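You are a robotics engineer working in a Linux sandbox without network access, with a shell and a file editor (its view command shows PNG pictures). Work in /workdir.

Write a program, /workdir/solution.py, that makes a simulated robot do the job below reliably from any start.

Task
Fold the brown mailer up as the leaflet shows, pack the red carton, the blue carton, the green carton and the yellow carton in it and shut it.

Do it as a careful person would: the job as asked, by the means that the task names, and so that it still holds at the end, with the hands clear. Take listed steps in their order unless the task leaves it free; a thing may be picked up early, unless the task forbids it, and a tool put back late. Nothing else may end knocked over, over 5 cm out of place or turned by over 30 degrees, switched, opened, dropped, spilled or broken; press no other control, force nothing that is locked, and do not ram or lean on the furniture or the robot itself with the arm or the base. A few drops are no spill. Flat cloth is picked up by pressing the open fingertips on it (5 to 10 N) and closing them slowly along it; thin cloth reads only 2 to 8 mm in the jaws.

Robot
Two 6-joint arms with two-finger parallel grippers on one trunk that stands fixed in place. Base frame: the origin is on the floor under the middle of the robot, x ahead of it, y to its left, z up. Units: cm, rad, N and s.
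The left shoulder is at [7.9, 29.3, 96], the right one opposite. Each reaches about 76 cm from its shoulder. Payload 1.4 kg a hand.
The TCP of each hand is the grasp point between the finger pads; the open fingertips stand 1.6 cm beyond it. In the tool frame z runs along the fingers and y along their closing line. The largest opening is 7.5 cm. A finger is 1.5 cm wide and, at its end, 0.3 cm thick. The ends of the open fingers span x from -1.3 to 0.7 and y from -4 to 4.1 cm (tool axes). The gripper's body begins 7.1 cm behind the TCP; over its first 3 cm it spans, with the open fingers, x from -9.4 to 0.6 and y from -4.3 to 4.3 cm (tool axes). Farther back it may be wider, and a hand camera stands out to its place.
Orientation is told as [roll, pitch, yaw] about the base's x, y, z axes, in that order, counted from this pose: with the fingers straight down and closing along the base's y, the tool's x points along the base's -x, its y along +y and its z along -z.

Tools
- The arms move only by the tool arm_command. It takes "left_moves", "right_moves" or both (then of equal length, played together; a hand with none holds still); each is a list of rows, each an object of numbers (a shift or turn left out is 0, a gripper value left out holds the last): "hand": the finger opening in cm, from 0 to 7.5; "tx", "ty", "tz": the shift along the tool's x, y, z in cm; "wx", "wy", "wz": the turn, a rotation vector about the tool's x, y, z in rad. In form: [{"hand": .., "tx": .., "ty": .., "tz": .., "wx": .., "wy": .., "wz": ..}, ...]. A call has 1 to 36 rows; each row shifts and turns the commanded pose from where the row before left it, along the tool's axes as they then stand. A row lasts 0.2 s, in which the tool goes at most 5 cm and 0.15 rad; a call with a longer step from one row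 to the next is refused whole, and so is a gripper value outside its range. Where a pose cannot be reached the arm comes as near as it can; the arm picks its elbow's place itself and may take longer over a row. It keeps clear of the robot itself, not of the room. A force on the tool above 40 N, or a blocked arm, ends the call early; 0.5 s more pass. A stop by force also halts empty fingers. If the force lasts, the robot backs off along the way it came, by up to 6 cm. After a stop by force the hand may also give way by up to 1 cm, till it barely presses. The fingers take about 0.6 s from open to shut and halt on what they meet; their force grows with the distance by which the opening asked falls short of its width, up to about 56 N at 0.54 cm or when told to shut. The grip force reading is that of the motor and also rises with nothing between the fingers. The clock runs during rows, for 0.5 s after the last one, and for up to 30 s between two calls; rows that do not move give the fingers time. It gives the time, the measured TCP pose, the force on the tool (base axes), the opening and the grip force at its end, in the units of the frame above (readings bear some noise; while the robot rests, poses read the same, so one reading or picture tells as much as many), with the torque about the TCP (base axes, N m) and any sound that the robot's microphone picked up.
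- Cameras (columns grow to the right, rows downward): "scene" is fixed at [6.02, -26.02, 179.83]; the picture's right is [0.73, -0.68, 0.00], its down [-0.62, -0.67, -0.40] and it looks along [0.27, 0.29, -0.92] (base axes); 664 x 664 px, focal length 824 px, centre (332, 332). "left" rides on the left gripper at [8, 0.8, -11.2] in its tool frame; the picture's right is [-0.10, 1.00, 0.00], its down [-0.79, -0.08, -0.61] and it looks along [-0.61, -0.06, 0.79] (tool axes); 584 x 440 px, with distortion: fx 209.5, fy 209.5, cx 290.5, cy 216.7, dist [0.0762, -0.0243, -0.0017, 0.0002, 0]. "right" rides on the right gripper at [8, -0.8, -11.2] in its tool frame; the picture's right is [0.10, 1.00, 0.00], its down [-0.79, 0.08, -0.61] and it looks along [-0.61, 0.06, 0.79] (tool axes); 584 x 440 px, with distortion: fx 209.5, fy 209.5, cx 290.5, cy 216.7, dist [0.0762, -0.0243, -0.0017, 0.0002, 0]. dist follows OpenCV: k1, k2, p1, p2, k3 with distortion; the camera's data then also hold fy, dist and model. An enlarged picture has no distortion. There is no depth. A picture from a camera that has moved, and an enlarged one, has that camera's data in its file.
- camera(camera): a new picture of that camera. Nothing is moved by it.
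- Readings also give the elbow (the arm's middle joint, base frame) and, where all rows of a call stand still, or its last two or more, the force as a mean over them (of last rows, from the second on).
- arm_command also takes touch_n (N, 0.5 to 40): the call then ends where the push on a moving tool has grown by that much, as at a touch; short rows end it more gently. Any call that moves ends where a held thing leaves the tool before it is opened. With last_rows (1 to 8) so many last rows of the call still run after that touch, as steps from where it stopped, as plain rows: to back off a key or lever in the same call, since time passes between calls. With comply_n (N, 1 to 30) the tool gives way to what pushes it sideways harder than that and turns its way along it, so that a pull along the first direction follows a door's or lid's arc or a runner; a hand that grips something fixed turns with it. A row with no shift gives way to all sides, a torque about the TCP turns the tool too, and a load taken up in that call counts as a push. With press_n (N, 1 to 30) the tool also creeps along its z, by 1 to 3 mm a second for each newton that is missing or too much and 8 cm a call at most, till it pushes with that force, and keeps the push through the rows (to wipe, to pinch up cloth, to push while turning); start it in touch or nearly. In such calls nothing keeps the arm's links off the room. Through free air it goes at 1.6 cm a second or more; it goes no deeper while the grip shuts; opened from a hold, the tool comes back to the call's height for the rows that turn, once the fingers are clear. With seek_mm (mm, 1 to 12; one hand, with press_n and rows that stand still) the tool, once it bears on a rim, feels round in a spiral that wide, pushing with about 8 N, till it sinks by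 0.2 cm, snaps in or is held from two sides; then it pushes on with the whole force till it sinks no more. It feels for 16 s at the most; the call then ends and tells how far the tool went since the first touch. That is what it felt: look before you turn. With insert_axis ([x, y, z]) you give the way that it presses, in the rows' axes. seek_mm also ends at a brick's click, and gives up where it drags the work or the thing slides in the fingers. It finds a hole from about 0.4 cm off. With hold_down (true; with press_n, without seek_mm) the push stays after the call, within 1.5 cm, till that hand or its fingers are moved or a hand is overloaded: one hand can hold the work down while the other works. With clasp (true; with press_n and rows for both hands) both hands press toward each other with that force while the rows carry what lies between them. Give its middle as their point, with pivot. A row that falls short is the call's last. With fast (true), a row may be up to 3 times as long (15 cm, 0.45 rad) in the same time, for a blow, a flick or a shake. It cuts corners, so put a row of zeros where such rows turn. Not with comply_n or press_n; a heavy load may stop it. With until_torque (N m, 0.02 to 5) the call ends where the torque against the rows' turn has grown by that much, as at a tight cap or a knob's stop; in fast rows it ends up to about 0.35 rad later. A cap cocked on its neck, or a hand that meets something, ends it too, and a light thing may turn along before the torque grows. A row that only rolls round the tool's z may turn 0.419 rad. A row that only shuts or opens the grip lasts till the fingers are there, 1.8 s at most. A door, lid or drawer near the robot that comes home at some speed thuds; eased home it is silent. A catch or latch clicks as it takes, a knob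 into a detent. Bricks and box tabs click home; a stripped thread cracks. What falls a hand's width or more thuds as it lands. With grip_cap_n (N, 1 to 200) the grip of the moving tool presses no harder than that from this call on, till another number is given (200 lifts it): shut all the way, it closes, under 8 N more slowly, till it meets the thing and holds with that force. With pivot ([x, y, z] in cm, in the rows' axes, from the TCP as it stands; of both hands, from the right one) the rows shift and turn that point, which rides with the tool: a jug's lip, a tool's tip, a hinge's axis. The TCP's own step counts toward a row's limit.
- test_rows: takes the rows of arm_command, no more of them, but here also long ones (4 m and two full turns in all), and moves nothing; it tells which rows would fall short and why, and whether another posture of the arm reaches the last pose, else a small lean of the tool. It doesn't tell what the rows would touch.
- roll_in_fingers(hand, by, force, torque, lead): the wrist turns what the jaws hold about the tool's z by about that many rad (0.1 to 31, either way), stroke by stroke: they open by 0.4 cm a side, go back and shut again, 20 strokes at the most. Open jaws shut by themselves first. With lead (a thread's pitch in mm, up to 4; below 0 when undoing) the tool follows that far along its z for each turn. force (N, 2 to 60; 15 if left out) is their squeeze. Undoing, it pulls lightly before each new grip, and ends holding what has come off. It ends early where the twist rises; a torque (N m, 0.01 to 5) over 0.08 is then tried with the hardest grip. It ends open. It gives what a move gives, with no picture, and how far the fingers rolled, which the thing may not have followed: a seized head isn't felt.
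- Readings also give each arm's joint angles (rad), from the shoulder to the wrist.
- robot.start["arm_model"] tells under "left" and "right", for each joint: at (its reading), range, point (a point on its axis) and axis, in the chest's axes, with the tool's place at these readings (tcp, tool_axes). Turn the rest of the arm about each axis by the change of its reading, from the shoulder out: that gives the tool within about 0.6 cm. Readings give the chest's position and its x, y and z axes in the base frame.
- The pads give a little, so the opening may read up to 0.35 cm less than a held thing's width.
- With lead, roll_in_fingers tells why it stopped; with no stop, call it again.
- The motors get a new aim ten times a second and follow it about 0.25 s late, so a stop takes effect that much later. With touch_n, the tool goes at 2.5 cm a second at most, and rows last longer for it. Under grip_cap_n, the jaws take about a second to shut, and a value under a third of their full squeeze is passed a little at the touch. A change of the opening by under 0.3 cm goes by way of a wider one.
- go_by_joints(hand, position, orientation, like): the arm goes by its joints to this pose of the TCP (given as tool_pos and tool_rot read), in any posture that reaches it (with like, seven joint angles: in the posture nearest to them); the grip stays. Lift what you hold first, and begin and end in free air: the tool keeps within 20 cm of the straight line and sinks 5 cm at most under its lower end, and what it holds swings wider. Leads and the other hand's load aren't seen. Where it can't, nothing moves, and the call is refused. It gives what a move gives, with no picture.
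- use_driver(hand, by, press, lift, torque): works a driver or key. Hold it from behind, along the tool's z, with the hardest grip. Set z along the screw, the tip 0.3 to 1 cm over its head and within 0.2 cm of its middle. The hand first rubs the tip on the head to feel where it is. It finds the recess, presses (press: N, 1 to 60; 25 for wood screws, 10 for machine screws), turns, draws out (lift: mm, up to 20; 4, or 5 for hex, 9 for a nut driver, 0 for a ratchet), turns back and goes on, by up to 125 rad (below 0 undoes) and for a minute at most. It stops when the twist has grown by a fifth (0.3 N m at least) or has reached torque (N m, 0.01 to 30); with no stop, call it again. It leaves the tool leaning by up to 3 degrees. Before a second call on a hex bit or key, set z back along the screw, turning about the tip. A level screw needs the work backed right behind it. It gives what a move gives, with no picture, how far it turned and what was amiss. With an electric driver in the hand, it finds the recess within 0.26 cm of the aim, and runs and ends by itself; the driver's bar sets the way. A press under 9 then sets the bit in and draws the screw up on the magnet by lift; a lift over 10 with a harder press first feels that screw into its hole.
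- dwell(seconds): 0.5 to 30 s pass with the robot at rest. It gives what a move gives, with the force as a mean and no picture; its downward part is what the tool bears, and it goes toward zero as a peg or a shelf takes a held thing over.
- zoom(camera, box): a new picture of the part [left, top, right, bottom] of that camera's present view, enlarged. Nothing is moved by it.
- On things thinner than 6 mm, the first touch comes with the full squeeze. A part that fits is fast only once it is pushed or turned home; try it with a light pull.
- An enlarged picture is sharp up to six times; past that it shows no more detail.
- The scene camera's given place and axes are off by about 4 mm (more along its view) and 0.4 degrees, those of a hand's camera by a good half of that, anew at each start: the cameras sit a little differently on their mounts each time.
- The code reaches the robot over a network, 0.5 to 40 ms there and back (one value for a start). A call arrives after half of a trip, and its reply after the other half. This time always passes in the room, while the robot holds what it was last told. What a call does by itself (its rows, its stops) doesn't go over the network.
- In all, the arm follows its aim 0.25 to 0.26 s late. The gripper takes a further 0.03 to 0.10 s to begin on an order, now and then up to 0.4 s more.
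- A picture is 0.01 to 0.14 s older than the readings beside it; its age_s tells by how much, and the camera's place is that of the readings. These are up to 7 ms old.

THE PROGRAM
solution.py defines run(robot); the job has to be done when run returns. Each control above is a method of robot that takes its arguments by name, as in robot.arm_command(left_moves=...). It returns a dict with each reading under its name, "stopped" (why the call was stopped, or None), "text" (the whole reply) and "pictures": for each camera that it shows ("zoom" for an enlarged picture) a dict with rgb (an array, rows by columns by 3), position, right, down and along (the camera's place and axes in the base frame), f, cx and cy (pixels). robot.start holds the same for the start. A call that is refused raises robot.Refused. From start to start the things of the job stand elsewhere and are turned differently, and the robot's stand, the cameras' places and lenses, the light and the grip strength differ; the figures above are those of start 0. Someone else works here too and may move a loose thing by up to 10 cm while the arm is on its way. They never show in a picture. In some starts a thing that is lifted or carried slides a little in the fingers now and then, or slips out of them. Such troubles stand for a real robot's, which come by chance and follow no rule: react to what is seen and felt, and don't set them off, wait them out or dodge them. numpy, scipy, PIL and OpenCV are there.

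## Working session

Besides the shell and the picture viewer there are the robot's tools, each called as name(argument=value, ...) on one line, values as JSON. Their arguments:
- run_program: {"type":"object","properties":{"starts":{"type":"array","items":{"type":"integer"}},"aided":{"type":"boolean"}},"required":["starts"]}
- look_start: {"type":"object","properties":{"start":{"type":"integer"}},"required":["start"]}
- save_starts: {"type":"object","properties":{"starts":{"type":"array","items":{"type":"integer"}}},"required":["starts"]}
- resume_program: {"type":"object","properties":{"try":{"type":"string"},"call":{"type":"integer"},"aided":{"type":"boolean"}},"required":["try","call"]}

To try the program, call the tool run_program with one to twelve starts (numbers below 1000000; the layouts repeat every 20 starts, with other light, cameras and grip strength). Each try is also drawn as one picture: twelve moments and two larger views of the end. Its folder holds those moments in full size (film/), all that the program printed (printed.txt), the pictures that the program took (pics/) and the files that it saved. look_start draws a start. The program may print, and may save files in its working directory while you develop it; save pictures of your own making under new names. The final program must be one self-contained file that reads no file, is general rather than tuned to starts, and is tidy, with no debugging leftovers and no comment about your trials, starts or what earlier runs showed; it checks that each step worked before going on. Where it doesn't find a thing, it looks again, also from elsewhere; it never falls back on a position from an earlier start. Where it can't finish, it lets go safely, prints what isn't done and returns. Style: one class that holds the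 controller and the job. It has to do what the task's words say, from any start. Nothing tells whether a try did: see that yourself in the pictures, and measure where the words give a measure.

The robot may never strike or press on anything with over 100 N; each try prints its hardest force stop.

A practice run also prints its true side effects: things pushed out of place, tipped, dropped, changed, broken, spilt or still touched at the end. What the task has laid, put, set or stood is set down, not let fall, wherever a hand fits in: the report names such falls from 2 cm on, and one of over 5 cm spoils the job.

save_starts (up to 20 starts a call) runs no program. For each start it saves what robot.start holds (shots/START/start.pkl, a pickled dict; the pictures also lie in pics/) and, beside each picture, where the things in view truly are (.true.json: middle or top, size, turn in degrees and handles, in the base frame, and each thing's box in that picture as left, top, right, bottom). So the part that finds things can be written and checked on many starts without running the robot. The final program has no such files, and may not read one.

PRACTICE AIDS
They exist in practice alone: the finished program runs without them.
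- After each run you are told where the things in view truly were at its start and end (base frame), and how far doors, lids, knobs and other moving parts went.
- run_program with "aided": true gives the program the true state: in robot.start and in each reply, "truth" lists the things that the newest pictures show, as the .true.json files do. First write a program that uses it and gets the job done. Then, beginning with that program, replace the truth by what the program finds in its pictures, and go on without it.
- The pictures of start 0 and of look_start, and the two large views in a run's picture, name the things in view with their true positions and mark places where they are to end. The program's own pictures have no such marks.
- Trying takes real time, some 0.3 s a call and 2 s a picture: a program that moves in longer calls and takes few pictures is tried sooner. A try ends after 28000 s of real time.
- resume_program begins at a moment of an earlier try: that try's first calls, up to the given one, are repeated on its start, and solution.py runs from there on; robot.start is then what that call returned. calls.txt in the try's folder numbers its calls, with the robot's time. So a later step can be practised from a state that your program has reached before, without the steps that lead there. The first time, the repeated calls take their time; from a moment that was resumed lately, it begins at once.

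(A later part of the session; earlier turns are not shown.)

```bash
cd /workdir && cat src/c_see.py src/e_pack.py src/f_lid.py
```

```text
    # ------------------------------------------------------------------ seeing

    def solids(self):
        """The corners of the robot's convex parts."""
        parts = [corners(vec(5, y, 82.9), vec(11.8, 6, 3)) for y in range(-36, 37, 12)]
        for s in SIDES:
            p, R = self.hand_pose(s)
            parts += [p + part @ R.T for part in hand_parts(self.width(s))]
            _, shoulder, elbow, wrist, hand, _ = forward(self.arm[s], self.read_joints(s))[2]
            parts += [np.r_[corners(a, 3.6), corners(b, 3.6)]
                      for a, b in ((shoulder, elbow), (elbow + 5 * Z, wrist), (wrist, hand))]
        return parts

    def camera(self, eye):
        """A camera as it really stands, and its axes as the robot gives them."""
        if eye == SCENE:
            return self.scene, self.given_scene.R
        arm = self.arm[eye]
        return mounted(arm.lens, *self.hand_pose(eye), arm.fit), self.read_pose(eye)[1] @ arm.lens.R

    def view(self, eye, points=None):
        """Takes a picture: the whole one, or an enlarged one of the part that holds some points."""
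        camera, given = self.camera(eye)
        if points is None:
            picture = self.robot.camera(camera=NAME[eye])['pictures'][NAME[eye]]
        else:
            pixels = project(camera, points)
            low = np.clip(pixels.min(0), 0, camera.size - 80)
            box = np.r_[low, np.clip(pixels.max(0), low + 80, camera.size)].astype(int).tolist()
            picture = self.robot.zoom(camera=NAME[eye], box=box)['pictures']['zoom']
        taken = camera_of(picture)
        return view_of(picture, self.grey[eye], taken._replace(p=camera.p, R=camera.R @ given.T @ taken.R), self.solids())

    def state(self):
        return np.r_[self.box, list(self.fold.values())]

    def eyes(self):
        """The scene camera and those of the hands that are not at work."""
        return [SCENE] + [s for s in SIDES if not self.arm[s].way_out]

    def mailer_views(self, margin):
        origins, axes = shape_of(self.state())
        points = origins[EDGES.panel] + np.einsum('nij,nj->ni', axes[EDGES.panel], EDGES.point)
        return [self.view(eye, np.vstack([corners(point, vec(margin, margin, 1)) for point in points[::8]]))
                for eye in self.eyes()]

    def is_latched(self, hinge):
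        return hinge[1] in self.latched and hinge[0] != 'wing'

    def slack(self):
        """How far the mailer's x, y, yaw and hinges are likely to have moved since the last look."""
        def play(hinge):
            if self.is_latched(hinge):
                return 0.3
            return 3 if abs(self.fold[hinge]) > 3 or hinge == 'lid' else 0.7
        return np.r_[1.5, 1.5, 5, list(map(play, HINGES))]

    def look(self, *hinges):
        """Finds how the mailer lies and is folded.  The named hinges may be far from where they are thought to be."""
        def adopt(*fits):
            _, matched, state = max(fits, key=lambda fit: fit[0])
            self.box, self.fold = state[:3], dict(zip(HINGES, state[3:]))
            return matched
        expected, slack = self.state(), self.slack()
        hinges = [hinge for hinge in hinges if not self.is_latched(hinge)]
        if adopt(fit_mailer(self.mailer_views(3), expected, slack, hinges)) > 0.72:
            return
        loose = [hinge for hinge, play in zip(HINGES, slack[3:]) if play > 1 or hinge in hinges]
        for spot in (None, vec(-4, 27, 22), vec(4, 20, 30)):
            for s in self.eyes()[1:] if spot is not None else ():
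                self.go(s, Way(spot))
            views = self.mailer_views(14)
            adopt(*[fit_mailer(views, start, slack, hinges) for start in (expected, search_pose(views, expected, 12, 40))])
            views = self.mailer_views(3)
            if adopt(*[fit_mailer(views, self.state(), slack, scan) for scan in (hinges, loose)]) > 0.55:
                return
        raise RuntimeError('the mailer cannot be made out')

    def park(self, s, x=26, y=44, z=23):
        """Takes a hand out to its side of the robot."""
        self.go(s, self.to_box(s, vec(x, s * y, TABLE + z))._replace(grip=7.5))

    def find_blank(self, camera_slack=(0, 0)):
        """Finds the flat blank; with some slack, also corrects the scene camera's place by it."""
        flat = np.zeros(len(HINGES))
        for spot in ((26, 44, 23), (16, 52, 30), (36, 40, 30), (30, 30, 34)):
            for s in SIDES:
                self.park(s, *spot)
            view = self.view(SCENE, corners(vec(41, 0, TABLE), vec(32, 40, 0)))
            state = search_pose([view], np.r_[34, 0, 0, flat], 24, 50)
            state, (view,), ((matched, seen),) = fit_edges(
                [view], state, np.r_[30, 30, 90, flat], camera_slack, (2, 1.4, 1, 0.6, 0.4, 0.4))
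            if matched > max(0.8 * seen, 70):
                self.box, self.scene = state[:3], view.camera
                self.grey[SCENE] *= table_colour(view, state)
                self.note_table()
                return self.find_leaflet(view)
        raise RuntimeError('the mailer was not found')

    def note_table(self):
        """Notes the area in which the blank and the cartons lie."""
        origin, axes = frame(self.box)
        points = np.vstack([origin + EDGES.point @ axes.T, *map(block_points, self.cartons.values())])[:, :2]
        self.table = np.array([points.min(0), points.max(0)])

    def find_leaflet(self, view):
        """Finds the foot of the leaflet, where the table beyond the blank turns white."""
        x, y = np.meshgrid(self.table[1, 0] + np.arange(-1, 16, 0.25), self.box[1] + np.arange(-15, 16))
        light = sample(view, view.light, np.dstack([x, y, np.full_like(x, TABLE)]))
        rise = np.median(np.nan_to_num(light[:, 4:] - light[:, :-4]), axis=0)
        self.leaflet = x[0, np.argmax(rise > 0.2) + 3]

    def viewpoint(self, s, target, distance, *angles):
        """The waypoint from which a hand's camera looks past the fingers at a point."""
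        mirror = vec(1, s, 1)
        R = mirror[:, None] * stance(*angles) * mirror
        return self.to_box(s, target - R @ (distance * vec(-0.25, 0, 0.97) + self.arm[s].lens.p), R)._replace(grip=7.5)

    def calibrate(self, s):
        """Learns where a hand really is from pictures of the flat blank, taken in many postures."""
        arm, sightings = self.arm[s], []
        target = self.to_base(s, Way(vec(5, 1, 0))).p
        for distance, *angles in POSTURES:
            way = self.viewpoint(s, target, distance, *angles)
            way = next((raised for raised in (way._replace(p=way.p + up * Z) for up in range(0, 13, 2))
                        if raised.p[2] > 8 and self.room(s, raised, None) > 3.5), None)
            if way is None or self.strain(s, way) > 25:
                continue
            self.go(s, way, wait=0.4)
            _, (view,), ((matched, seen),) = fit_edges(
                [self.view(s)], self.state(), 0 * self.state(), (2, 6), (4, 3, 2, 1.4, 1, 0.6, 0.4, 0.4))
            if matched > max(0.85 * seen, 70):
                sightings.append((self.read_joints(s), view.camera))
                arm.fit = fit_arm(arm, sightings)
                self.grey[s] *= table_colour(view, self.state()) ** (1 / len(sightings))
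        self.go(s, Way(self.aim(s).p + 6 * Z))
        return len(sightings) >= 9

    def survey(self):
        """Finds the blank, calibrates both hands on it, and finds the cartons."""
        self.find_blank((0.5, 0.5))
        for s in SIDES:
            for _ in range(3):
                before, enough = self.box, self.calibrate(s)
                self.find_blank()
                if enough and np.abs(self.box - before).max() < 0.4:
                    break
                self.arm[s].fit[:] = 0
            else:
                raise RuntimeError(f'the {NAME[s]} hand could not be calibrated')
        self.find_cartons()
        self.note_table()
        self.choose_work_place()

    def carton_area(self):
        return self.table + vec(-1, 1)[:, None] * vec(10, 20)

    def find_cartons(self, colours=COLOURS):
        """Finds cartons with the scene camera; the hands look from several places for those that are hidden."""
        def is_clear(misfit, carton):
            return misfit < 0.15 or misfit < 0.5 and self.is_packed(carton)
        area = self.carton_area()
        best = {colour: self.see_carton(SCENE, colour, self.cartons.get(colour)) for colour in colours}
        for spot, eye in [(None, SCENE), *product((None, vec(0, 3, 0), vec(10, 16, 0), vec(-2, 16, 0)), SIDES)]:
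            missing = [colour for colour in colours if not is_clear(*best[colour])]
            if not missing:
                break
            if spot is not None:
                target = vec(max(self.box[0], 35), self.box[1], TABLE) + spot * vec(1, eye, 1)
                self.approach(eye, self.viewpoint(eye, target, 40, -60, 15, 15))
            elif eye != SCENE:
                self.withdraw(eye)
            wide = self.view(eye, corners(vec(*area.mean(0), TABLE), vec(*np.ptp(area, axis=0) / 2, 0)))
            for colour in missing:
                found = self.see_carton(eye, colour, fit_carton(wide, colour, area)[1])
                best[colour] = min(best[colour], found, key=lambda pair: pair[0])
            if spot is not None:
                self.withdraw(eye)
        for colour, (misfit, carton) in best.items():
            if misfit > 0.7:
                raise RuntimeError(f'the {colour} carton was not found')
            self.cartons[colour] = carton

    def see_carton(self, eye, colour, guess):
        """Takes a close look at where a carton should be.  Gives the misfit and the block that is seen."""
        if guess is None:
            return np.inf, None
        view = self.view(eye, corners(frame(guess.pose)[0] + Z, vec(6, 6, 2)))
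        return fit_carton(view, colour, self.carton_area())

    # ------------------------------------------------------------------ cartons

    def obstacles(self, but):
        """Blocks that a hand must keep out of: robot, leaflet, mailer and all cartons but one."""
        blocks = [BEAM] + [Block(vec(self.leaflet + 10 + z / 4, 0, 0), vec(20, 200, z + 5)) for z in range(0, 30, 5)]
        blocks += [carton for colour, carton in self.cartons.items() if colour != but]
        if self.fold['back'] > 45:
            lid = self.box + (HALF_U - 0.4) * vec(cos(self.box[2]), sin(self.box[2]), 0)
            blocks += [Block(self.box, vec(11.5, 19, 6.3)), Block(lid, vec(2.5, 25.5, 15)), Block(lid, vec(3.5, 16, 21))]
        return blocks

    def room(self, s, way, colour):
        """How far a hand at a waypoint is from everything but one carton."""
        p, R, grip, _ = self.to_base(s, way)
        points = p + hand_points(grip) @ R.T
        return min(gap(points, block) for block in self.obstacles(colour))

    def route(self, s, start, goal, colour):
        """Waypoints that take a hand to a goal, round the side of the mailer if need be."""
        def room(ways):
            return min(self.room(s, between(a, b, part), colour)
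                       for a, b in zip([start] + ways, ways) for part in (0.2, 0.4, 0.6, 0.8, 1))
        routes = [[goal]] + [[way._replace(p=vec(way.p[0], max(way.p[1], v), way.p[2])) for way in (start, goal)] + [goal]
                             for v in (17, 20, 23, 26)]
        return max(routes, key=lambda ways: min(room(ways), 0.8))

    def grasps(self, s, colour, carton, packing):
        """The grasps by which a hand can take a carton, best first.  Only some will do for packing."""
        middle = self.to_box(s, frame(carton.pose)[0]).p + max(carton.size[2] - 1.15, 0.8) * Z
        yaw = s * (carton.pose[2] - self.box[2])
        if packing:
            choices = product((0,), (20, 12, 28, 35), (0, 180))
        else:
            choices = product((0, 12, -12, 24, -24), (15, 30, 40, 46), (0, 180, 90, 270))
        for skew, lean, side in choices:
            across = carton.size[0 if side % 180 else 1]
            if across > 6 and abs(skew) > 15:
                continue
            R = turn(z=yaw + side + skew) @ stance(ahead=lean)
            for grip in (min(across + 2.6, 7.5), across + 1.2):
                way = Way(middle, R, grip)
                if self.room(s, way, colour) > 0.3 and self.strain(s, way) < (2 if packing else 5):
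                    yield way
                    break

    def pick(self, s, colour, grasp):
        """Grasps a carton and lifts it a little."""
        above = grasp._replace(p=grasp.p + 5 * Z)
        self.approach(s, *self.route(s, self.aim(s)._replace(grip=7.5), above, colour))
        misfit, seen = self.see_carton(s, colour, self.cartons[colour])
        moved, doubt = seen.pose - self.cartons[colour].pose if seen else None, 1 if misfit < 0.2 else 3.5
        if not seen or np.linalg.norm(moved[:2]) > doubt or abs(sin(moved[2])) > 0.12 * doubt:
            raise InterruptedError(f'the {colour} carton is not where it was')
        if doubt == 1:
            grasp = grasp._replace(p=self.to_box(s, frame(seen.pose)[0]).p + grasp.p[2] * Z)
        self.go(s, grasp, step=1.2)
        self.go(s, Way(grip=0), wait=0.8, grip_cap_n=25)
        if self.width(s) < 1.5:
            raise InterruptedError(f'the fingers missed the {colour} carton')
        self.arm[s].holds = colour
        lifted = Way(grasp.p + 3 * Z, grasp.R, self.width(s))
        self.go(s, Way(lifted.p), step=1.2, carrying=True)
        return lifted

    def bring(self, s, colour, start, goal, *onward):
        """Carries a carton low over the table to a goal, and on through further waypoints."""
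        ways = [Way(way.p, way.R) for way in (*self.route(s, start, goal._replace(grip=start.grip), colour), *onward)]
        self.go(s, *ways, step=2.5, carrying=True)

    def put_down(self, s, way):
        """Sets the held carton down and opens the fingers a little."""
        self.go(s, Way(way.p, way.R), step=0.7, carrying=True)
        self.go(s, Way(grip=min(self.width(s) + 0.85, 7.5)), wait=0.4, grip_cap_n=200)
        self.arm[s].holds, self.arm[s].trail = None, []

    def shift_carton(self, colour, spots):
        """Moves a carton to the first of some spots where it can be picked up well for packing."""
        carton = self.cartons[colour]
        for s in self.hands_for(colour):
            grasp = next(self.grasps(s, colour, carton, False), None)
            for spot, spin in product(spots if grasp else (), (0, -30, 30, -60, 60, -90, 90)):
                there = Block(vec(*spot, carton.pose[2] + s * spin), carton.size)
                place = Way(self.to_box(s, frame(there.pose)[0]).p + (grasp.p[2] + 0.1) * Z,
                            turn(z=spin) @ grasp.R, grasp.grip)
                if (min(gap(block_points(there), block) for block in self.obstacles(colour)) > 1
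                        and self.room(s, place, colour) > 0.3 and self.strain(s, place) < 3
                        and any(self.grasps(s, colour, there, True))):
                    self.bring(s, colour, self.pick(s, colour, grasp), place._replace(p=place.p + 3 * Z))
                    self.arm[s].way_out = [Way(place.p + 7 * Z)]
                    self.put_down(s, place)
                    self.cartons[colour] = there
                    return True
        return False

    def hands_for(self, colour):
        """Both hands, the one on a carton's side of the mailer first."""
        return SIDES if self.to_box(LEFT, frame(self.cartons[colour].pose)[0]).p[1] > 0 else SIDES[::-1]

    def first_place(self, work):
        """Where the back wall is raised: short of the work place, and askew, if the leaflet leaves the hand no room."""
        x = np.clip(self.leaflet - 27.5, 32, work[0])
        return vec(x, work[1], np.copysign(4 * max(x + 27.5 - self.leaflet, 0), self.box[2]))

    def in_the_way(self, block, work):
        """Whether the blank would meet a block on its way to a work place, or the hands there."""
        points = block_points(block)
        first = self.first_place(work)
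        poses = (self.box + first) / 2, first, (first + work) / 2, work
        blocks = [Block(pose, size) for pose in poses for size in (vec(10.6, 41.2, 3), vec(19, 26.5, 3))]
        return min(gap(points, other) for other in blocks + [Block(work, vec(7, 45, 3))]) < 0.5

    def choose_work_place(self):
        """Picks where to fold: well on the table, square to the robot and, if possible, clear of the cartons."""
        nearest = max(37.0, self.box[0] - 4.5)
        places = [vec(min(x, self.leaflet - 19), y, 0) for x in (nearest, nearest + 1.5)
                  for y in np.linspace(self.table[0, 1] + 17.5, self.table[1, 1] - 17.5, 15)]
        self.work = min(places, key=lambda place: place[0] + 0.05 * place[1] ** 2 + 0.1 * abs(place[1] - self.box[1])
                        + 4 * sum(self.in_the_way(carton, place) for carton in self.cartons.values()))

    def clear_away(self, colour):
        """Moves a carton out of the work place, to the nearest free spot."""
        carton, (origin, axes) = self.cartons[colour], frame(self.box)
        blank = [(origin + panel.outline @ axes.T)[:, :2].astype('f4') for panel in PANELS.values()]
        spots = [vec(x, y) for x, y in product(*[np.arange(low + 2.5, high - 2.4, 1.0) for low, high in self.table.T])
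                 if max(cv2.pointPolygonTest(outline, (x, y), True) for outline in blank) < -4
                 and not self.in_the_way(Block(vec(x, y, 0), vec(6, 6, 2)), self.work)]
        return self.shift_carton(colour, sorted(spots, key=lambda spot: np.linalg.norm(spot - carton.pose[:2]))[:60])

    def is_packed(self, carton):
        u, v, _ = self.to_box(LEFT, frame(carton.pose)[0]).p
        return abs(u) < 4.8 and abs(v) < 7.5

    def pack(self, colour):
        """Puts a carton in the next free quarter of the box, or first where it is easier to take."""
        carton = self.cartons[colour]
        for s in self.hands_for(colour):
            grasp = next(self.grasps(s, colour, carton, True), None)
            if grasp:
                break
        else:
            s = self.hands_for(colour)[0]
            spots = [self.to_base(s, Way(vec(u, v, 0))).p[:2] for v in (16, 18) for u in (0, -3, 3, 12)]
            if not self.shift_carton(colour, spots):
                raise RuntimeError(f'the {colour} carton cannot be reached')
            return
        others = [self.to_box(s, frame(other.pose)[0]).p[:2] for name, other in self.cartons.items() if name != colour]
        u, v, ahead = max(((2.2, 3.4, 16), (-1.8, 3.4, 2), (2.2, -3.4, 16), (-1.8, -3.4, 2)),
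                          key=lambda slot: min([2.5] + [np.linalg.norm(other - slot[:2]) for other in others]))
        lean = np.degrees(np.arccos(-grasp.R[2, 2]))
        level, R, low = stance(-90, 0, lean), stance(-90, ahead, lean), grasp.p[2]
        beside, over = Way(vec(-1.5, 15.5, low + 7.3), level), Way(vec(min(u, -0.3), v, low + 7.3), R)
        self.bring(s, colour, self.pick(s, colour, grasp), Way(vec(-1.5, 16.5, low + 3), level), beside, over)
        self.arm[s].way_out = [Way(vec(u, v, low) + 4 * turn(y=-ahead) @ Z), over, beside]
        self.settle(s, Way(vec(u - 0.03 * ahead, v, low + 2.9)), step=1.2, carrying=True)
        self.put_down(s, Way(vec(u, v, low + CARD + 0.35), R))
        self.cartons[colour] = Block(vec(*self.to_base(s, Way(vec(u, v, 0))).p[:2], self.box[2] + 90), carton.size)

    # ------------------------------------------------------------------ the lid

    def lid_frame(self, angle):
        """The lid's hinge, the way along the lid from it, and the lid's inward normal."""
        slope = self.fold['back'] + angle
        return arc(BACK_HINGE, U, Z, WALL, self.fold['back']), arc(0, U, Z, 1, slope), arc(0, Z, -U, 1, slope)

    def curl(self, s, hinge, out, inside, R, radius, force, start, angle):
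        """Folds a flap of the lid: one fingertip goes round with it, the other stays behind the lid."""
        def touch(a, push=0.0):
            tip = arc(0, out, inside, radius, a) - arc(0, inside, -out, CARD / 2 + 0.35 * max(cos(a), 0), a)
            grip = max(tip @ inside + np.interp(a, [90, 130], [0.7, 0.2]), 0)
            along = cos(a) * np.interp(a, [110, 140], [1, 0.3]) * inside - sin(a) * out
            return Way(hinge + tip - grip / 2 * inside, R, grip, push * along)
        self.go(s, Way(hinge + radius * out - 2.5 * inside, R, 0), step=2.5)
        self.go(s, *[touch(a, force * (a >= start)) for a in np.linspace(0, angle, 7)], step=0.8, wait=4)
        self.go(s, *[touch(a) for a in np.linspace(angle, 45, 5)[1:]], step=1.5)
        self.arm[s].way_out.insert(0, Way(touch(45).p + 4 * out, R))

    def fold_tuck(self, s, angle):
        self.hold_lid(-s, 8)
        hinge, along, inside = self.lid_frame(self.fold['lid'])
        hinge = hinge + LID * along + 2 * V
        R = stance(-90, 90 - self.fold['back'] - self.fold['lid'], 25)
        self.approach(s, Way(vec(5, 18, 21), R, 0), Way(hinge + 7 * along - 2.5 * inside + 4 * V, R))
        self.curl(s, hinge, along, inside, R, 3.6, 4.2, self.fold['tuck'], angle)
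        self.fold['tuck'] = 60

    def fold_wing(self, s, angle):
        self.hold_front(-s)
        hinge, along, inside = self.lid_frame(self.fold['lid'])
        hinge = hinge + 4 * along + WING_V * V
        R = stance(-90, 90 - self.fold['back'] - self.fold['lid'], 72)
        self.approach(s, Way(hinge + 9 * V - 2.5 * inside + Z, R, 0))
        self.curl(s, hinge, V, inside, R, 3.1, 2.5, self.fold['wing', s], angle)
        self.fold['wing', s] = 93

    def shut_lid(self, s, bend):
        """Brings the lid down between two fingertips, one of which bends the tuck in behind the front wall.

        The other hand backs the box meanwhile.
        """
        def on_lid(lid):
            hinge, along, inside = self.lid_frame(lid)
            return hinge + 6.5 * along - 0.3 * inside - 2 * V

        def on_both(lid, tuck):
            hinge, along, inside = self.lid_frame(lid)
            normal = arc(0, inside, -along, 1, tuck)
            push = np.clip((tuck - 56) / 12, 0, 4.6)
            force = push * normal + max(15.5 - push * (3.3 + LID * cos(tuck)), 0) / 6.5 * inside
            on_tuck = arc(hinge + LID * along - 2 * V, along, inside, 3, tuck) - 0.25 * normal
            return pads(on_tuck, on_lid(lid), pointing, force)
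        self.free_hands()
        behind = 8.5 + 15 * cos(min(self.fold['back'], 90))
        self.approach(-s, Way(vec(behind, 17, 10), stance(inward=58), 0), Way(vec(behind, 0, 2.2)))
        self.go(-s, Way(vec(HALF_U + 0.8, 0, 2.2)), step=0.8)
        lid, pointing = self.fold['lid'], stance(inward=25)[:, 2]
        start = on_both(lid, self.fold['tuck'])
        start = swung(start, start.p - start.grip / 2 * start.R[:, 1], turn(y=-20))
        self.approach(s, Way(vec(start.p[0], 16, start.p[2] + 6), start.R, start.grip), Way(start.p + 5 * Z))
        self.go(s, Way(start.p), step=1.2)
        trim = np.zeros(3)
        for angle, tuck in ((20, 78), (35, 88), (46, 100), (54, bend - 2), (65, bend)):
            way = on_both(max(angle, lid + 3), tuck)
            self.arm[s].holds, self.arm[s].way_out = 'tuck', [Way(way.p + 9 * Z, grip=7.5), Way(way.p + vec(0, 18, 10))]
            self.move({s: [way._replace(force=way.force + trim)],
                       -s: [Way(force=-max(way.force[0] + trim[0] - 1.5, 0) * U)]}, step=0.6)
            miss = way.p - self.tip(s) + (self.tip(-s) - self.aim(-s).p) * U
            trim = np.clip(trim + 1.5 * miss * (U + Z), -2, 2)
        self.fold.update({'lid': 64, 'tuck': bend})
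        self.look('lid')
        if self.fold['lid'] < 48:
            raise InterruptedError('the lid does not come down')
        self.move({s: [Way(force=vec(-0.5, 0, -5))], -s: [Way(force=0 * Z)]})
        self.go(s, pads(vec(-6.7, -2, 6.4), on_lid(73), pointing), pads(vec(-7.2, -2, 6.9), on_lid(90), pointing),
                step=0.7, wait=7)
        self.arm[s].way_out = [Way(vec(-4, -2, 9)), Way(vec(-4, 0, 17)), Way(vec(0, 16, 18))]
        self.fold.update({'lid': 90, 'tuck': 90})
```

```bash
cd /workdir && cat src/a_see.py src/z_dev.py; cat dev/sum.py
```

```text
# A camera: place, axes (right, down, along), focal length, centre, distortion and picture size.
Camera = namedtuple('Camera', 'p R f centre dist size')

# A picture with its camera: colours, how brown and how light it is, and the depth of what blocks the view.
View = namedtuple('View', 'camera hsv brown light blocked')


def camera_of(picture):
    axes = np.column_stack([picture['right'], picture['down'], picture['along']])
    return Camera(np.array(picture['position'], float), Rotation.from_matrix(axes).as_matrix(),
                  vec(picture['f'], picture.get('fy', picture['f'])), vec(picture['cx'], picture['cy']) - 0.5,
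                  picture.get('dist'), np.array(picture['rgb'].shape[1::-1]))


def mounted(lens, p, R, fit):
    """The camera of a hand that is at a pose."""
    return lens._replace(p=p + R @ (lens.p + fit[18:21]), R=R @ turn(*fit[21:]) @ lens.R)


def fit_arm(arm, sightings):
    """An arm's calibration, from pairs of joint readings and the place that its camera had."""
    stiffness = np.repeat([0.03, 0.2, 0.1, 0.3], 6)

    def misfit(fit):
        errors = [stiffness * fit]
        for q, seen in sightings:
            p, R = true_pose(arm, q, fit)
            camera = mounted(arm.lens, p, R, fit)
            swing = seen.R @ camera.R.T
            errors += [seen.p + swing @ (p - camera.p) - p, 17 * cv2.Rodrigues(swing)[0][:, 0]]
        return np.concatenate(errors)
    now = misfit(arm.fit)
    slopes = np.column_stack([(misfit(arm.fit + step) - now) / 0.05 for step in 0.05 * np.eye(24)])
    return arm.fit - np.linalg.lstsq(slopes, now, rcond=None)[0]


def depth(camera, points):
    return (points - camera.p) @ camera.R[:, 2]


def project(camera, points):
    local = (points - camera.p) @ camera.R
    flat = local[..., :2] / np.maximum(local[..., 2:], 0.5)
    if camera.dist is not None:
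        k1, k2, p1, p2, k3 = camera.dist
        r2 = np.minimum((flat ** 2).sum(-1, keepdims=True), 3.3)
        flat = flat * (1 + r2 * (k1 + r2 * (k2 + r2 * k3)) + 2 * (flat @ vec(p2, p1))[..., None]) + r2 * vec(p2, p1)
    return flat * camera.f + camera.centre


def grey_of(picture):
    """The colour that grey has for a camera, from a picture that is mostly grey."""
    rgb = cv2.blur(picture['rgb'].astype('f4'), (5, 5)).reshape(-1, 3)
    rgb = rgb[rgb[:, 1] >= np.percentile(rgb[:, 1], 40)] + 1
    return np.median(rgb / rgb[:, 1:2], axis=0)


def view_of(picture, grey, camera, solids):
    """Prepares a picture.  `solids` are the corners of convex things that may block the view."""
    rgb = cv2.GaussianBlur(picture['rgb'].astype('f4') / grey, (0, 0), 0.7)
    blocked = np.full(rgb.shape[:2], 1e3, 'f4')
    for points in sorted(solids, key=lambda points: -depth(camera, points).min()):
        nearest = depth(camera, points).min()
        if nearest > 2:
            hull = cv2.convexHull(project(camera, points).astype('i4'))
            cv2.fillConvexPoly(blocked, hull, nearest)
            cv2.polylines(blocked, [hull], True, nearest, int(min(1 + camera.f[0] / nearest, 30)))
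    brown = (rgb[..., 0] - rgb[..., 2]) / (rgb[..., 0] + rgb[..., 2] + 12)
    return View(camera, cv2.cvtColor(rgb, cv2.COLOR_RGB2HSV), np.clip(brown / 0.25, 0, 1.3),
                np.log(rgb.sum(2) + 30), blocked)


def sample(view, image, points):
    """An image's values where some points appear; nan outside the picture."""
    pixels = project(view.camera, points)
    return map_coordinates(image, [pixels[..., 1], pixels[..., 0]], order=1, cval=np.nan)


def in_sight(view, points):
    return sample(view, view.blocked, points) > depth(view.camera, points) + 1


def first_hit(eye, points, shape):
    """The first panel on the ray to each point, and how far beyond the point it lies."""
    origins, axes = shape
    starts, rays = np.einsum('ki,kij->kj', eye - origins, axes)[:, None], unit(points - eye) @ axes
    reach = -starts[..., 2] / (rays[..., 2] + 1e-9)
    cells = np.clip((starts[..., :2] + reach[..., None] * rays[..., :2] + 30) * 10 + 0.5, 0, 599).astype(int)
    reach[(PANEL_MAP[cells[..., 1], cells[..., 0]] != np.arange(len(axes))[:, None]) | (reach < 0)] = np.inf
    return reach.argmin(0), reach.min(0) - np.linalg.norm(points - eye, axis=1)


def contours(view, shape):
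    """Points on the visible edges of the mailer.

    With each come its outward normal across the line of sight, its panel, and whether it is on the silhouette.
    """
    origins, axes = shape
    panel, eye = EDGES.panel, view.camera.p
    points, along, out = (np.einsum('nij,nj->ni', axes[panel], part) for part in EDGES[1:])
    points += origins[panel]
    face, rays = axes[panel, :, 2], unit(points - eye)
    across = np.cross(rays, along)
    normals = unit(across) * np.sign(dot(across, out))[:, None]
    near_face = -face * np.sign(dot(face, rays))[:, None]
    points += CARD / 2 * near_face * np.where(dot(near_face, normals) > 0, 1, 0.5)[:, None]
    behind, drop = first_hit(eye, points + 0.4 * normals, shape)
    distinct = (drop * np.abs(dot(face, rays)) > 1) | (np.abs(dot(axes[behind, :, 2], face)) < 0.7)
    seen = (distinct & (drop > -0.7) & (first_hit(eye, points, shape)[1] > -0.6)
            & (np.linalg.norm(across, axis=1) > 0.3) & in_sight(view, points))
    return points[seen], normals[seen], panel[seen], np.isinf(drop[seen])


def table_colour(view, state):
    """The colour that the grey table has round the mailer."""
    points, normals, _, silhouette = contours(view, shape_of(state))
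    channels = cv2.split(cv2.cvtColor(view.hsv, cv2.COLOR_HSV2RGB))
    colour = np.nanmedian([sample(view, channel, (points + normals)[silhouette]) for channel in channels], axis=1)
    return colour / colour[1]


def find_edges(view, points, normals, silhouette, radius):
    """How far along its normal the edge in the picture lies from each point, and how clear it is (0 to 1)."""
    step = np.maximum(radius / 7, 0.6 * depth(view.camera, points) / view.camera.f[0])
    probes = points[:, None] + (normals * step[:, None])[:, None] * np.arange(-11, 12)[:, None]
    brown, light = (np.diff(sample(view, image, probes)) for image in (view.brown, view.light))
    slopes = np.nan_to_num(np.where(silhouette[:, None], -brown, 1.5 * np.abs(light)))
    strength = np.lib.stride_tricks.sliding_window_view(slopes, 6, 1) @ vec(0.3, 0.7, 1, 1, 0.7, 0.3)
    before, middle, after = strength[:, :-2], strength[:, 1:-1], strength[:, 2:]
    peaks = np.clip(middle, 0, 0.7) * (middle > np.maximum(before, after))
    best = np.arange(len(points)), (peaks * np.exp(-(np.arange(-7, 8) / 8) ** 2)).argmax(1)
    fine = np.clip((after - before)[best] / (4 * middle - 2 * before - 2 * after + 1e-9)[best], -0.5, 0.5)
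    return (best[1] - 7 + fine) * step, np.clip((peaks[best] - 0.15) / 0.3, 0, 1)


def fit_edges(views, state, slack, camera_slack, radii):
    """Moves the mailer's model and the cameras so that its edges lie on those in the pictures.

    `state` is x, y, yaw and the hinges' angles; `slack` is how far each may be off, and
    `camera_slack` that of each camera, in cm and degrees.  Gives the new state and views,
    and for each view the number of silhouette points that match and the number in sight.
    """
    slack = np.r_[slack, np.repeat(camera_slack, 3)]
    moved, views, count = np.zeros(len(slack)), list(views), len(state)
    for radius in radii:
        shape = origins, axes = shape_of(state)
        pivots = origins + np.einsum('kij,kj->ki', axes, [panel.pivot for panel in PANELS.values()])
        hinges = np.einsum('kij,kj->ki', axes, [panel.axis for panel in PANELS.values()])
        rows, offsets, weights, matches = [], [], [], []
        for k, view in enumerate(views):
            points, normals, panel, silhouette = contours(view, shape)
            offset, clear = find_edges(view, points, normals, silhouette, radius)
            row = np.zeros((len(points), len(slack)))
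            row[:, :2] = normals[:, :2]
            row[:, 2] = np.radians(np.cross(points - frame(state)[0], normals)[:, 2])
            row[:, 3:count] = CARRIES[panel] * np.radians(
                np.cross(points, normals) @ hinges.T - normals @ np.cross(hinges, pivots).T)
            row[:, count + 6 * k:][:, :6] = -np.c_[normals, np.radians(np.cross(points - view.camera.p, normals))]
            rows.append(row * slack)
            offsets.append(offset)
            weights.append(clear * np.where(silhouette, 1, 0.3 * (radius < 0.8)))
            matches.append((((clear > 0) & (np.abs(offset) < 0.15))[silhouette].sum(), silhouette.sum()))
        rows, offsets, weights = map(np.concatenate, (rows, offsets, weights))
        change = np.zeros(len(slack))
        for scale in (radius / 2, radius / 4, radius / 5, radius / 5):
            weighted = rows.T * weights / (scale ** 2 + (offsets - rows @ change) ** 2) / 6
            change = np.linalg.solve(weighted @ rows + np.eye(len(slack)), weighted @ offsets - moved)
        moved += change
        change *= slack
        state = state + change[:count]
        views = [view._replace(camera=view.camera._replace(p=view.camera.p + shift, R=turn(*swing) @ view.camera.R))
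                 for view, (shift, swing) in zip(views, change[count:].reshape(-1, 2, 3))]
    return state, views, np.array(matches)


def search_pose(views, state, reach, swing):
    """The state, shifted and turned as far as need be, whose silhouette fits the pictures best."""
    shifts = np.array(list(product(np.arange(-reach, reach + 0.1, 1.2), repeat=2))) @ np.eye(2, 3)
    found = []
    for yaw in np.arange(-swing, swing + 1, 5):
        turned, score = np.r_[state[:2], state[2] + yaw, state[3:]], 0
        for view in views:
            points, normals, _, silhouette = contours(view._replace(blocked=view.blocked + 1e3), shape_of(turned))
            points, normals = points[silhouette][::2] + shifts[:, None], normals[silhouette][::2]
            inside, outside = (sample(view, view.brown, points + side * normals).clip(0.3, 0.7) for side in (-0.9, 0.9))
            score = score + np.nansum((inside - outside) * in_sight(view, points), axis=1)
        turned[:3] += shifts[np.argmax(score)]
        found.append((np.max(score), turned))
    return max(found, key=lambda pair: pair[0])[1]


def agreement(views, state, radius=0.5):
    """How well the edges of the mailer in a state agree with the pictures.  Edges that coincide count once."""
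    shape, total = shape_of(state), 0
    for view in views:
        points, normals, _, silhouette = contours(view, shape)
        offset, clear = find_edges(view, points, normals, silhouette, radius)
        found = project(view.camera, points + offset[:, None] * normals) / view.camera.f
        crowd = np.clip(1 - cdist(found, found) * depth(view.camera, points) / 0.6, 0, 1).sum(0)
        total += (clear * np.exp(-2 * (offset / radius) ** 2) - 0.35) @ (np.where(silhouette, 1, 0.7) / crowd)
    return total


def search_hinges(views, state, hinges, choices, radius=0.5):
    """The state, with some hinges at whichever choice of angles agrees best with the pictures."""
    def merit(other):
        return agreement(views, other, radius) - min(np.abs(other - state).max() / 5, 3)
    states = np.tile(state, (len(choices), 1))
    states[:, [3 + HINGES.index(hinge) for hinge in hinges]] = np.reshape(choices, (len(choices), -1))
    return max([state, *states], key=merit)


def fit_mailer(views, state, slack, hinges):
    """Fits the mailer's model to the pictures, of which the first is the scene camera's.

    The named hinges may be at any angle.  Gives the agreement, the part of the silhouette that matches, and the state.
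    """
    def best_fit(*settings):
        fits = [fit_edges(views, state, slack * free, camera_slack, radii) for free, radii in settings]
        return max(fits, key=lambda fit: agreement(fit[1], fit[0]))
    camera_slack, rigid = [0.05, 0.02] + [0.08, 0.2] * (len(views) - 1), np.arange(len(state)) < 3
    state, views, _ = best_fit((rigid, (2, 1.4, 1, 0.7, 0.5)), (1, (2, 1.4, 1, 0.7, 0.5)), (1, (0.7, 0.5, 0.5)))
    for s in SIDES:
        if ('top', s) in hinges:                # a side wall's end curls as one
            choices = [(outer, 0.37 * curl, 0.63 * curl) for outer in range(0, 91, 6) for curl in range(0, 200, 15)]
            state = search_hinges(views, state, [('outer', s), ('top', s), ('inner', s)], choices, 0.8)
    for hinge in hinges:
        state = search_hinges(views, state, [hinge], range(-48, 140, 4))
    for hinge, play in zip(HINGES[1:], slack[4:]):
        if play > 1 or hinge in hinges:
            state = search_hinges(views, state, [hinge], state[3 + HINGES.index(hinge)] + play * np.arange(-5, 6))
    state, views, matches = best_fit((rigid, (0.35, 0.35)), (1, (0.35, 0.35)), (1, (0.7, 0.5, 0.35)))
    return agreement(views, state), matches[:, 0].sum() / (matches[:, 1].sum() + 10), state


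def patch_of(view, colour, paler=1.0):
    """The pixels that have a carton's colour, with the paler ones that adjoin them, and the spots that they look at."""
    hue, saturation, value = view.hsv.transpose(2, 0, 1)
    middle, spread, least = HUES[colour]
    off = np.where(value * saturation > 14, np.abs((hue - middle + 180) % 360 - 180), 180)
    strong, weak = (cv2.medianBlur(((off < spread + 2 * (part - 1)) & (saturation > least / part)).astype('u1'), 3)
                    for part in (1, paler))
    regions, camera = cv2.connectedComponents(weak)[1], view.camera
    pixels = np.argwhere(np.isin(regions, regions[strong > 0]))[:, ::-1]
    rays = np.c_[(pixels - camera.centre) / camera.f, np.ones(len(pixels))] @ camera.R.T
    return pixels, (camera.p + rays * (TABLE + 1.5 - camera.p[2]) / np.minimum(rays[:, 2:], -1e-3))[:, :2]


def fit_carton(view, colour, area):
    """The block on the table that best explains a patch of a carton's colour, after its misfit in cm."""
    def misfit(pose, size, extent):
        return (project(camera, block_points(Block(pose, size))) @ ways).max(0) - extent - 0.07
    camera, fits, spots = view.camera, [(np.inf, None)], patch_of(view, colour)[1]
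    spots = spots[((spots > area[0]) & (spots < area[1])).all(1)]
    if len(spots) < 25:
        return fits[0]
    spots = spots[::len(spots) // 300 + 1]
    centre = spots[(np.linalg.norm(spots - spots[:, None], axis=2) < 4).sum(1).argmax()]
    ways = np.array([(cos(a), sin(a)) for a in range(0, 360, 10)]).T * depth(camera, vec(*centre, TABLE)) / camera.f[0]
    for paler in (1, 1.7, 2.8):                 # glare bleaches the glossy print
        pixels, spots = patch_of(view, colour, paler)
        for _ in range(3):
            near = np.linalg.norm(spots - centre, axis=1) < 6.5
            centre = spots[near].mean(0)
        extent = (pixels[near] @ ways).max(0)
        for order, doubt in (((0, 1, 2), 1), ((0, 2, 1), 2.5), ((1, 2, 0), 3.5)):
            known = CARTON[list(order)], extent
            start = min((vec(*centre, yaw) for yaw in range(0, 180, 15)), key=lambda pose: misfit(pose, *known).std())
            fit = least_squares(misfit, start, args=known, loss='soft_l1', f_scale=0.08, x_scale=(1, 1, 20))
            fits.append((np.abs(fit.fun).mean() * doubt, Block(fit.x, known[0])))
    return min(fits, key=lambda pair: pair[0])




# ======================================================================== DEV
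import pickle, sys, base64, traceback, os
np.set_printoptions(suppress=True, linewidth=250, precision=2)
TN = {'front wall': 'front', 'back wall': 'back', 'lid': 'lid', 'tuck flap': 'tuck'}
SH = {'base': 'tip', 'front': 'F', 'back': 'B', 'lid': 'Lid', 'tuck': 'T'}
for s_ in SIDES:
    for a_, b_, c_ in (('front ear', 'front ear', 'fe'), ('back ear', 'back ear', 'be'), ('outer wall', 'outer', 'o'), ('wall top', 'top', 't'), ('inner wall', 'inner', 'i'), ('lid wing', 'wing', 'w')):
        TN[NAME[s_] + ' ' + a_] = (b_, s_); SH[b_, s_] = NAME[s_][0].upper() + c_
fm = lambda v, d=1: ','.join('%.*f' % (d, x + 0) for x in v)
class Tap:
    def __init__(t, r, job): t.r = r; t.job = job; t.start = r.start; t.Refused = r.Refused; t.n = 0
    def __getattr__(t, k):
        def f(**kw):
            t.n += 1; out = getattr(t.r, k)(**kw); t.job.absorb(out); t.job.keep(k, kw, out); return out
        return f
class Dev(MailerJob):
    def __init__(s, robot):
        s.log = open('log.txt', 'w'); s.T = dict(fold=dict.fromkeys(HINGES, 0.), cartons={}); s.shown = dict(s.T['fold']); s.recs = []; s.stand_in = type(robot).__name__ == 'Sim'
        tap = Tap(robot, s)
        if STATE:
            d = pickle.loads(base64.b64decode(STATE)); tap.n = d.pop('n'); s.__dict__.update(thaw(d)); s.robot = tap
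            for a in s.arm.values(): vars(a).setdefault('adrift', False)
        else: MailerJob.__init__(s, tap)
        s.absorb(robot.start)
    def say(s, *a): print(*a, file=s.log, flush=True)
    def absorb(s, out):
        s.fresh = set()
        for t in out.get('truth', []):
            if t['name'] == 'brown mailer': s.T['box'] = vec(*t['centre'][:2], (t['yaw'] + 180) % 180 - 90); s.T['z'] = t['centre'][2] - 74; s.T['tilt'] = s.T['fold']['base'] = t['tilt']; s.fresh.add('box')
            elif 'now' in t: s.T['fold'][TN[t['name'][13:]]] = t['now']; s.fresh.add(TN[t['name'][13:]]); s.T.setdefault('when', {})[TN[t['name'][13:]]] = s.robot.n
            elif t['name'].endswith('carton'): s.T['cartons'][t['name'][:-7]] = t
    def keep(s, k, kw, out):
        if k in ('zoom', 'camera') and out.get('pictures') and SAVE:
            pic = dict(list(out['pictures'].values())[0]); pic['rgb'] = cv2.imencode('.png', pic['rgb'])[1]
            os.makedirs('rec', exist_ok=True); pickle.dump(dict(n=s.robot.n, k=k, kw=kw, pic=pic, truth=out.get('truth'), T=s.T, state=s.frozen()), open('rec/%04d.pkl' % s.robot.n, 'wb'))
    def tr(s, full=False):
        if 'box' not in s.T: return ''
        o = 'box %s/%.0f' % (fm(s.T['box']), s.T['tilt'])
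        for k, a in list(s.T['fold'].items())[1:]:
            if abs(a - s.shown[k]) > 2 or (full and abs(a) > 1.5): o += ' %s=%.0f' % (SH[k], a); s.shown[k] = a
        return o
    def caller(s):
        f = sys._getframe(2)
        while f.f_code.co_name in ('go', 'move', 'settle'): f = f.f_back
        return f.f_code.co_name
    def move(s, ways, **kw):
        h = list(ways)[0]
        if s.caller() in SPLIT and len(ways) == 1 and len(ways[h]) > 1:
            for w in ways[h][:-1]: s.move({h: [w]}, **dict(kw, wait=0)); PICS and s.view(SCENE, corners(frame(s.box)[0] + 10 * Z, vec(9, 14, 12)))
            return s.move({h: ways[h][-1:]}, **kw)
        try: MailerJob.move(s, ways, **kw)
        finally:
            h = list(ways)[0]; L = s.reading; a = s.aim(h).p; F = s.to_box(h, frame(s.box)[0] + L[NAME[h] + '_contact_force']).p; st = s.solve(h, *s.arm[h].aim[:2], s.arm[h].q)[1]
            s.say('%d %.0f %s %s @%s e%s F%s w%.2f' % (s.robot.n, L['t'], s.caller(), NAME[h][0], fm(a), fm(s.tip(h) - a), fm(F, 0), s.width(h)), 'STRAIN%d' % st if st > 4 else '', s.tr())
            if s.stand_in and s.caller() in SNAP: s.robot.r.snap(s.caller())
    def play(s, rows, options):
        out = MailerJob.play(s, rows, options); x = [l for l in s.reading['text'].split('\n') if 'heard' in l or 'HIT' in l]
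        s.absorb(s.reading)
        if out[0] or x: s.say('  !!', (out[0] or '').replace("(the readings are from after the stop)", "")[:150], *x)
        return out
    def frozen(s):
        return freeze({k: v for k, v in s.__dict__.items() if k not in ('log', 'recs', 'robot', 'stand_in')} | dict(n=s.robot.n, reading={k: v for k, v in s.reading.items() if k != 'pictures'}))
    def mark(s, name):
        pickle.dump(s.frozen(), open('state_%s.pkl' % name, 'wb')); s.say('== MARK', name, 'call', s.robot.n, 't', s.reading['t'], s.tr(True))
        if s.stand_in: s.robot.r.dump(name)
    def until(s, what, *a, **k):
        s.say('--', what); MailerJob.until(s, what, *a, **k)
    def blind(s): return s.stand_in and not RENDER
    def true_cartons(s):
        return {c: Block(vec(*t['centre'][:2], t['yaw']), CARTON) for c, t in s.T['cartons'].items()}
    def survey(s):
        if not s.blind(): return MailerJob.survey(s)
        s.box = s.T['box']; s.cartons = s.true_cartons(); o, A = frame(s.box)
        P = np.vstack([o + p.outline @ A.T for p in PANELS.values()] + [block_points(c) for c in s.cartons.values()])[:, :2]; s.table = np.array([P.min(0), P.max(0)])
    def look(s, *hinges):
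        s.asked = hinges; s.looks = getattr(s, 'looks', 0) + 1
        if s.blind(): s.robot.zoom()
        elif TRUTH: s.mailer_views(3)
        else:
            n0 = s.robot.n; pri = dict(s.fold)
            try: MailerJob.look(s, *hinges)
            except RuntimeError:
                if not GUARD: raise
                s.say('  GUARD lost')
            if s.robot.n - n0 > 3: s.say('  WIDE look', n0 + 1, s.robot.n - n0)
        if TRUTH or s.blind(): s.box = s.T['box'] + NOISE * np.random.randn(3) * [.1, .1, .5]; s.fold.update(s.T['fold']); s.say('  look', s.tr(), *['[%s=%.0f%s]' % (SH[h], s.fold[h], '' if s.robot.n - s.T.get('when', {}).get(h, 0) < 4 else '?') for h in hinges])
        else:
            new = lambda h: h == 'base' or s.T.get('when', {}).get(h, 0) > n0
            s.say('  look', n0 + 1, fm(s.box), *['[%s=%.0f]' % (SH[h], s.fold[h]) for h in hinges], *(['| err', fm(s.box - s.T['box'])] + ['%s%+.0f%s' % (SH[h], s.fold[h] - a, '' if new(h) else '?') for h, a in s.T['fold'].items() if abs(s.fold[h] - a) > (2 if h in hinges else 5) and (new(h) or h in hinges)] if 'box' in s.T else []))
            if GUARD and 'box' in s.T:
                bad = [h for h, a in s.T['fold'].items() if new(h) and abs(s.fold[h] - a) > (25 if h[0] in ('top', 'inner') else 12)]
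                far = np.abs((s.box - s.T['box']) * [1, 1, .25]).max() > .8
                if bad or far: s.say('  GUARD', n0 + 1, 'pose' * bool(far), *['%s %.0f>%.0f(%.0f)' % (SH[h], pri[h], s.fold[h], s.T['fold'][h]) for h in bad])
                if far: s.box = s.T['box']
                s.fold.update({h: s.T['fold'][h] for h in s.T['fold'] if h in bad or (far and new(h))})
    def find_cartons(s, *a):
        if s.blind(): s.look(); s.cartons = s.true_cartons()
        else: MailerJob.find_cartons(s, *a)
        s.say('  cartons', *['%s %s/%.0f' % (c, fm(s.to_box(1, frame(b.pose)[0]).p[:2]), (b.pose[2] - s.box[2]) % 180) for c, b in s.cartons.items()])
    def see_carton(s, eye, colour, guess):
        if s.blind(): return 0, s.true_cartons()[colour]
        m, b = MailerJob.see_carton(s, eye, colour, guess)
        if b: s.say('  see', NAME[eye], '%.2f' % m, s.cerr(colour, b), '' if b.size[2] == 2 else 'TIPPED')
        return m, b
    def cerr(s, c, b):
        if c not in s.T['cartons']: return c + ' ?'
        e = b.pose - s.true_cartons()[c].pose; e[2] = (e[2] + 90) % 180 - 90; return c + ' ' + fm(e)
    def find_blank(s, *a):
        MailerJob.find_blank(s, *a); s.say('  blank', fm(s.box, 2), s.tr(), 'leaflet', s.leaflet)
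        if 'box' in s.T and not s.arm[1].fit.any():
            (a, A), (b, B) = frame(s.box), frame(s.T['box']); s.scene = s.scene._replace(p=b + B @ A.T @ (s.scene.p - a), R=B @ A.T @ s.scene.R); s.box = s.T['box']
    def calibrate(s, h):
        global fit_arm; keep = fit_arm; got = []
        def spy(arm, sg): got[:] = sg; return keep(arm, sg)
        fit_arm = spy
        try: ok = MailerJob.calibrate(s, h)
        finally: fit_arm = keep
        arm = s.arm[h]; E = []
        for q, seen in got:
            p, R = true_pose(arm, q, arm.fit); c = mounted(arm.lens, p, R, arm.fit); W = seen.R @ c.R.T; E.append(np.r_[seen.p + W @ (p - c.p) - p, np.degrees(rotation_vector(W))])
        s.say('  CAL', NAME[h], len(got), 'rms', fm(np.std(E, 0), 2), 'fit', fm(arm.fit, 1)); return ok
    def view(s, eye, points=None):
        f = sys._getframe(1); who = []
        while f.f_back: who.append(f.f_code.co_name); f = f.f_back
        s.why = dict(eye=eye, who=who, hinges=getattr(s, 'asked', ())); return MailerJob.view(s, eye, points)
def freeze(x):
    if isinstance(x, SimpleNamespace): return ('__ns', freeze(vars(x)))
    if hasattr(x, '_fields'): return ('__nt', type(x).__name__, [freeze(v) for v in x])
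    if isinstance(x, dict): return {k: freeze(v) for k, v in x.items()}
    return [freeze(v) for v in x] if isinstance(x, list) else x
def thaw(x):
    if isinstance(x, tuple) and len(x) and isinstance(x[0], str):
        if x[0] == '__ns': return SimpleNamespace(**thaw(x[1]))
        if x[0] == '__nt': return globals()[x[1]](*thaw(x[2]))
    if isinstance(x, dict): return {k: thaw(v) for k, v in x.items()}
    return [thaw(v) for v in x] if isinstance(x, list) else x
GUARD = False; ANCHOR = False; SPLIT = (); PICS = False; RENDER = False; STATE = None; TRUTH = True; SAVE = True; NOISE = 0; SNAP = (); FIRST = 0; LAST = 9; EXTRA = None
def run(robot):
    j = Dev(robot); globals()['print'] = lambda *a, **k: __import__('builtins').print(*a, **(k or dict(file=j.log, flush=True)))
    try:
        if ANCHOR: [j.anchor(h) for h in SIDES if not j.arm[h].holds]
        for k, (name, step) in list(enumerate(j.steps()))[FIRST:LAST]:
            step(); j.mark(k + 1)
        if EXTRA: EXTRA(j)
    except Exception:
        j.say('FAILED', ''.join(traceback.format_exc().splitlines(True)[-1 if sys.exc_info()[0] is RuntimeError else -8:]))
    j.say('END', j.tr(True))
"sum.py RUN [start..] : one compact summary per try"
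import sys,re,glob
for f in sorted(glob.glob('/workdir/runs/%s_*/log.txt'%sys.argv[1]),key=lambda f:int(re.search(r'start(\d+)',f)[1])):
    n=re.search(r'start(\d+)',f)[1]
    if sys.argv[2:] and n not in sys.argv[2:]: continue
    o=[]
    for l in open(f):
        if l.startswith('== MARK'): o.append('|%s@%s'%(l.split()[2],l.split()[4]))
        elif l.startswith('  look') and '[' in l:
            H=re.findall(r'\[(\w+)=(-?\d+)\]',l); H=H[:1] if H[0][1] in('89','90','91') and len(H)==3 else H
            for h,a in H:
                e=re.search(r' %s([+-]\d+\??)'%h,l.split('|')[-1])
                if a not in('0','-0'): o.append('%s%s'%(h,a)+('(%s)'%e[1] if e and abs(int(e[1].strip('?')))>3 else ''))
        elif 'GUARD' in l or 'WIDE' in l: o.append('<'+' '.join(l.split()).replace('WIDE look','W')[:70]+'>')
        elif '!!' in l:
            if 'thud' in l: o.append('THUD')
        elif l.startswith('  CAL'):
            w=l.split()
            if max(map(float,w[4].split(',')[:3]))>.12 or int(w[2])<10: o.append('<CAL %s %s %s>'%(w[1],w[2],w[4]))
        elif re.match(r'[a-z]|FAILED R|\w*Error|Stopped|The mailer',l): o.append('{'+re.sub(r'stopped in row \d+ |the |\(the read.*|; the comm.*|approached as far as the arm can: ','',l.strip())[:110]+'}')
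        elif l.startswith('END'): o.append('END '+' '.join(re.findall(r'box \S+|\b(?:Lid|T|[LR]w)=\S+',l)))
    p=[]
    for x in o:
        if x[0]=='{' and x in p: x='{"}'
        p.append(x)
    print('##',n,*p)
```

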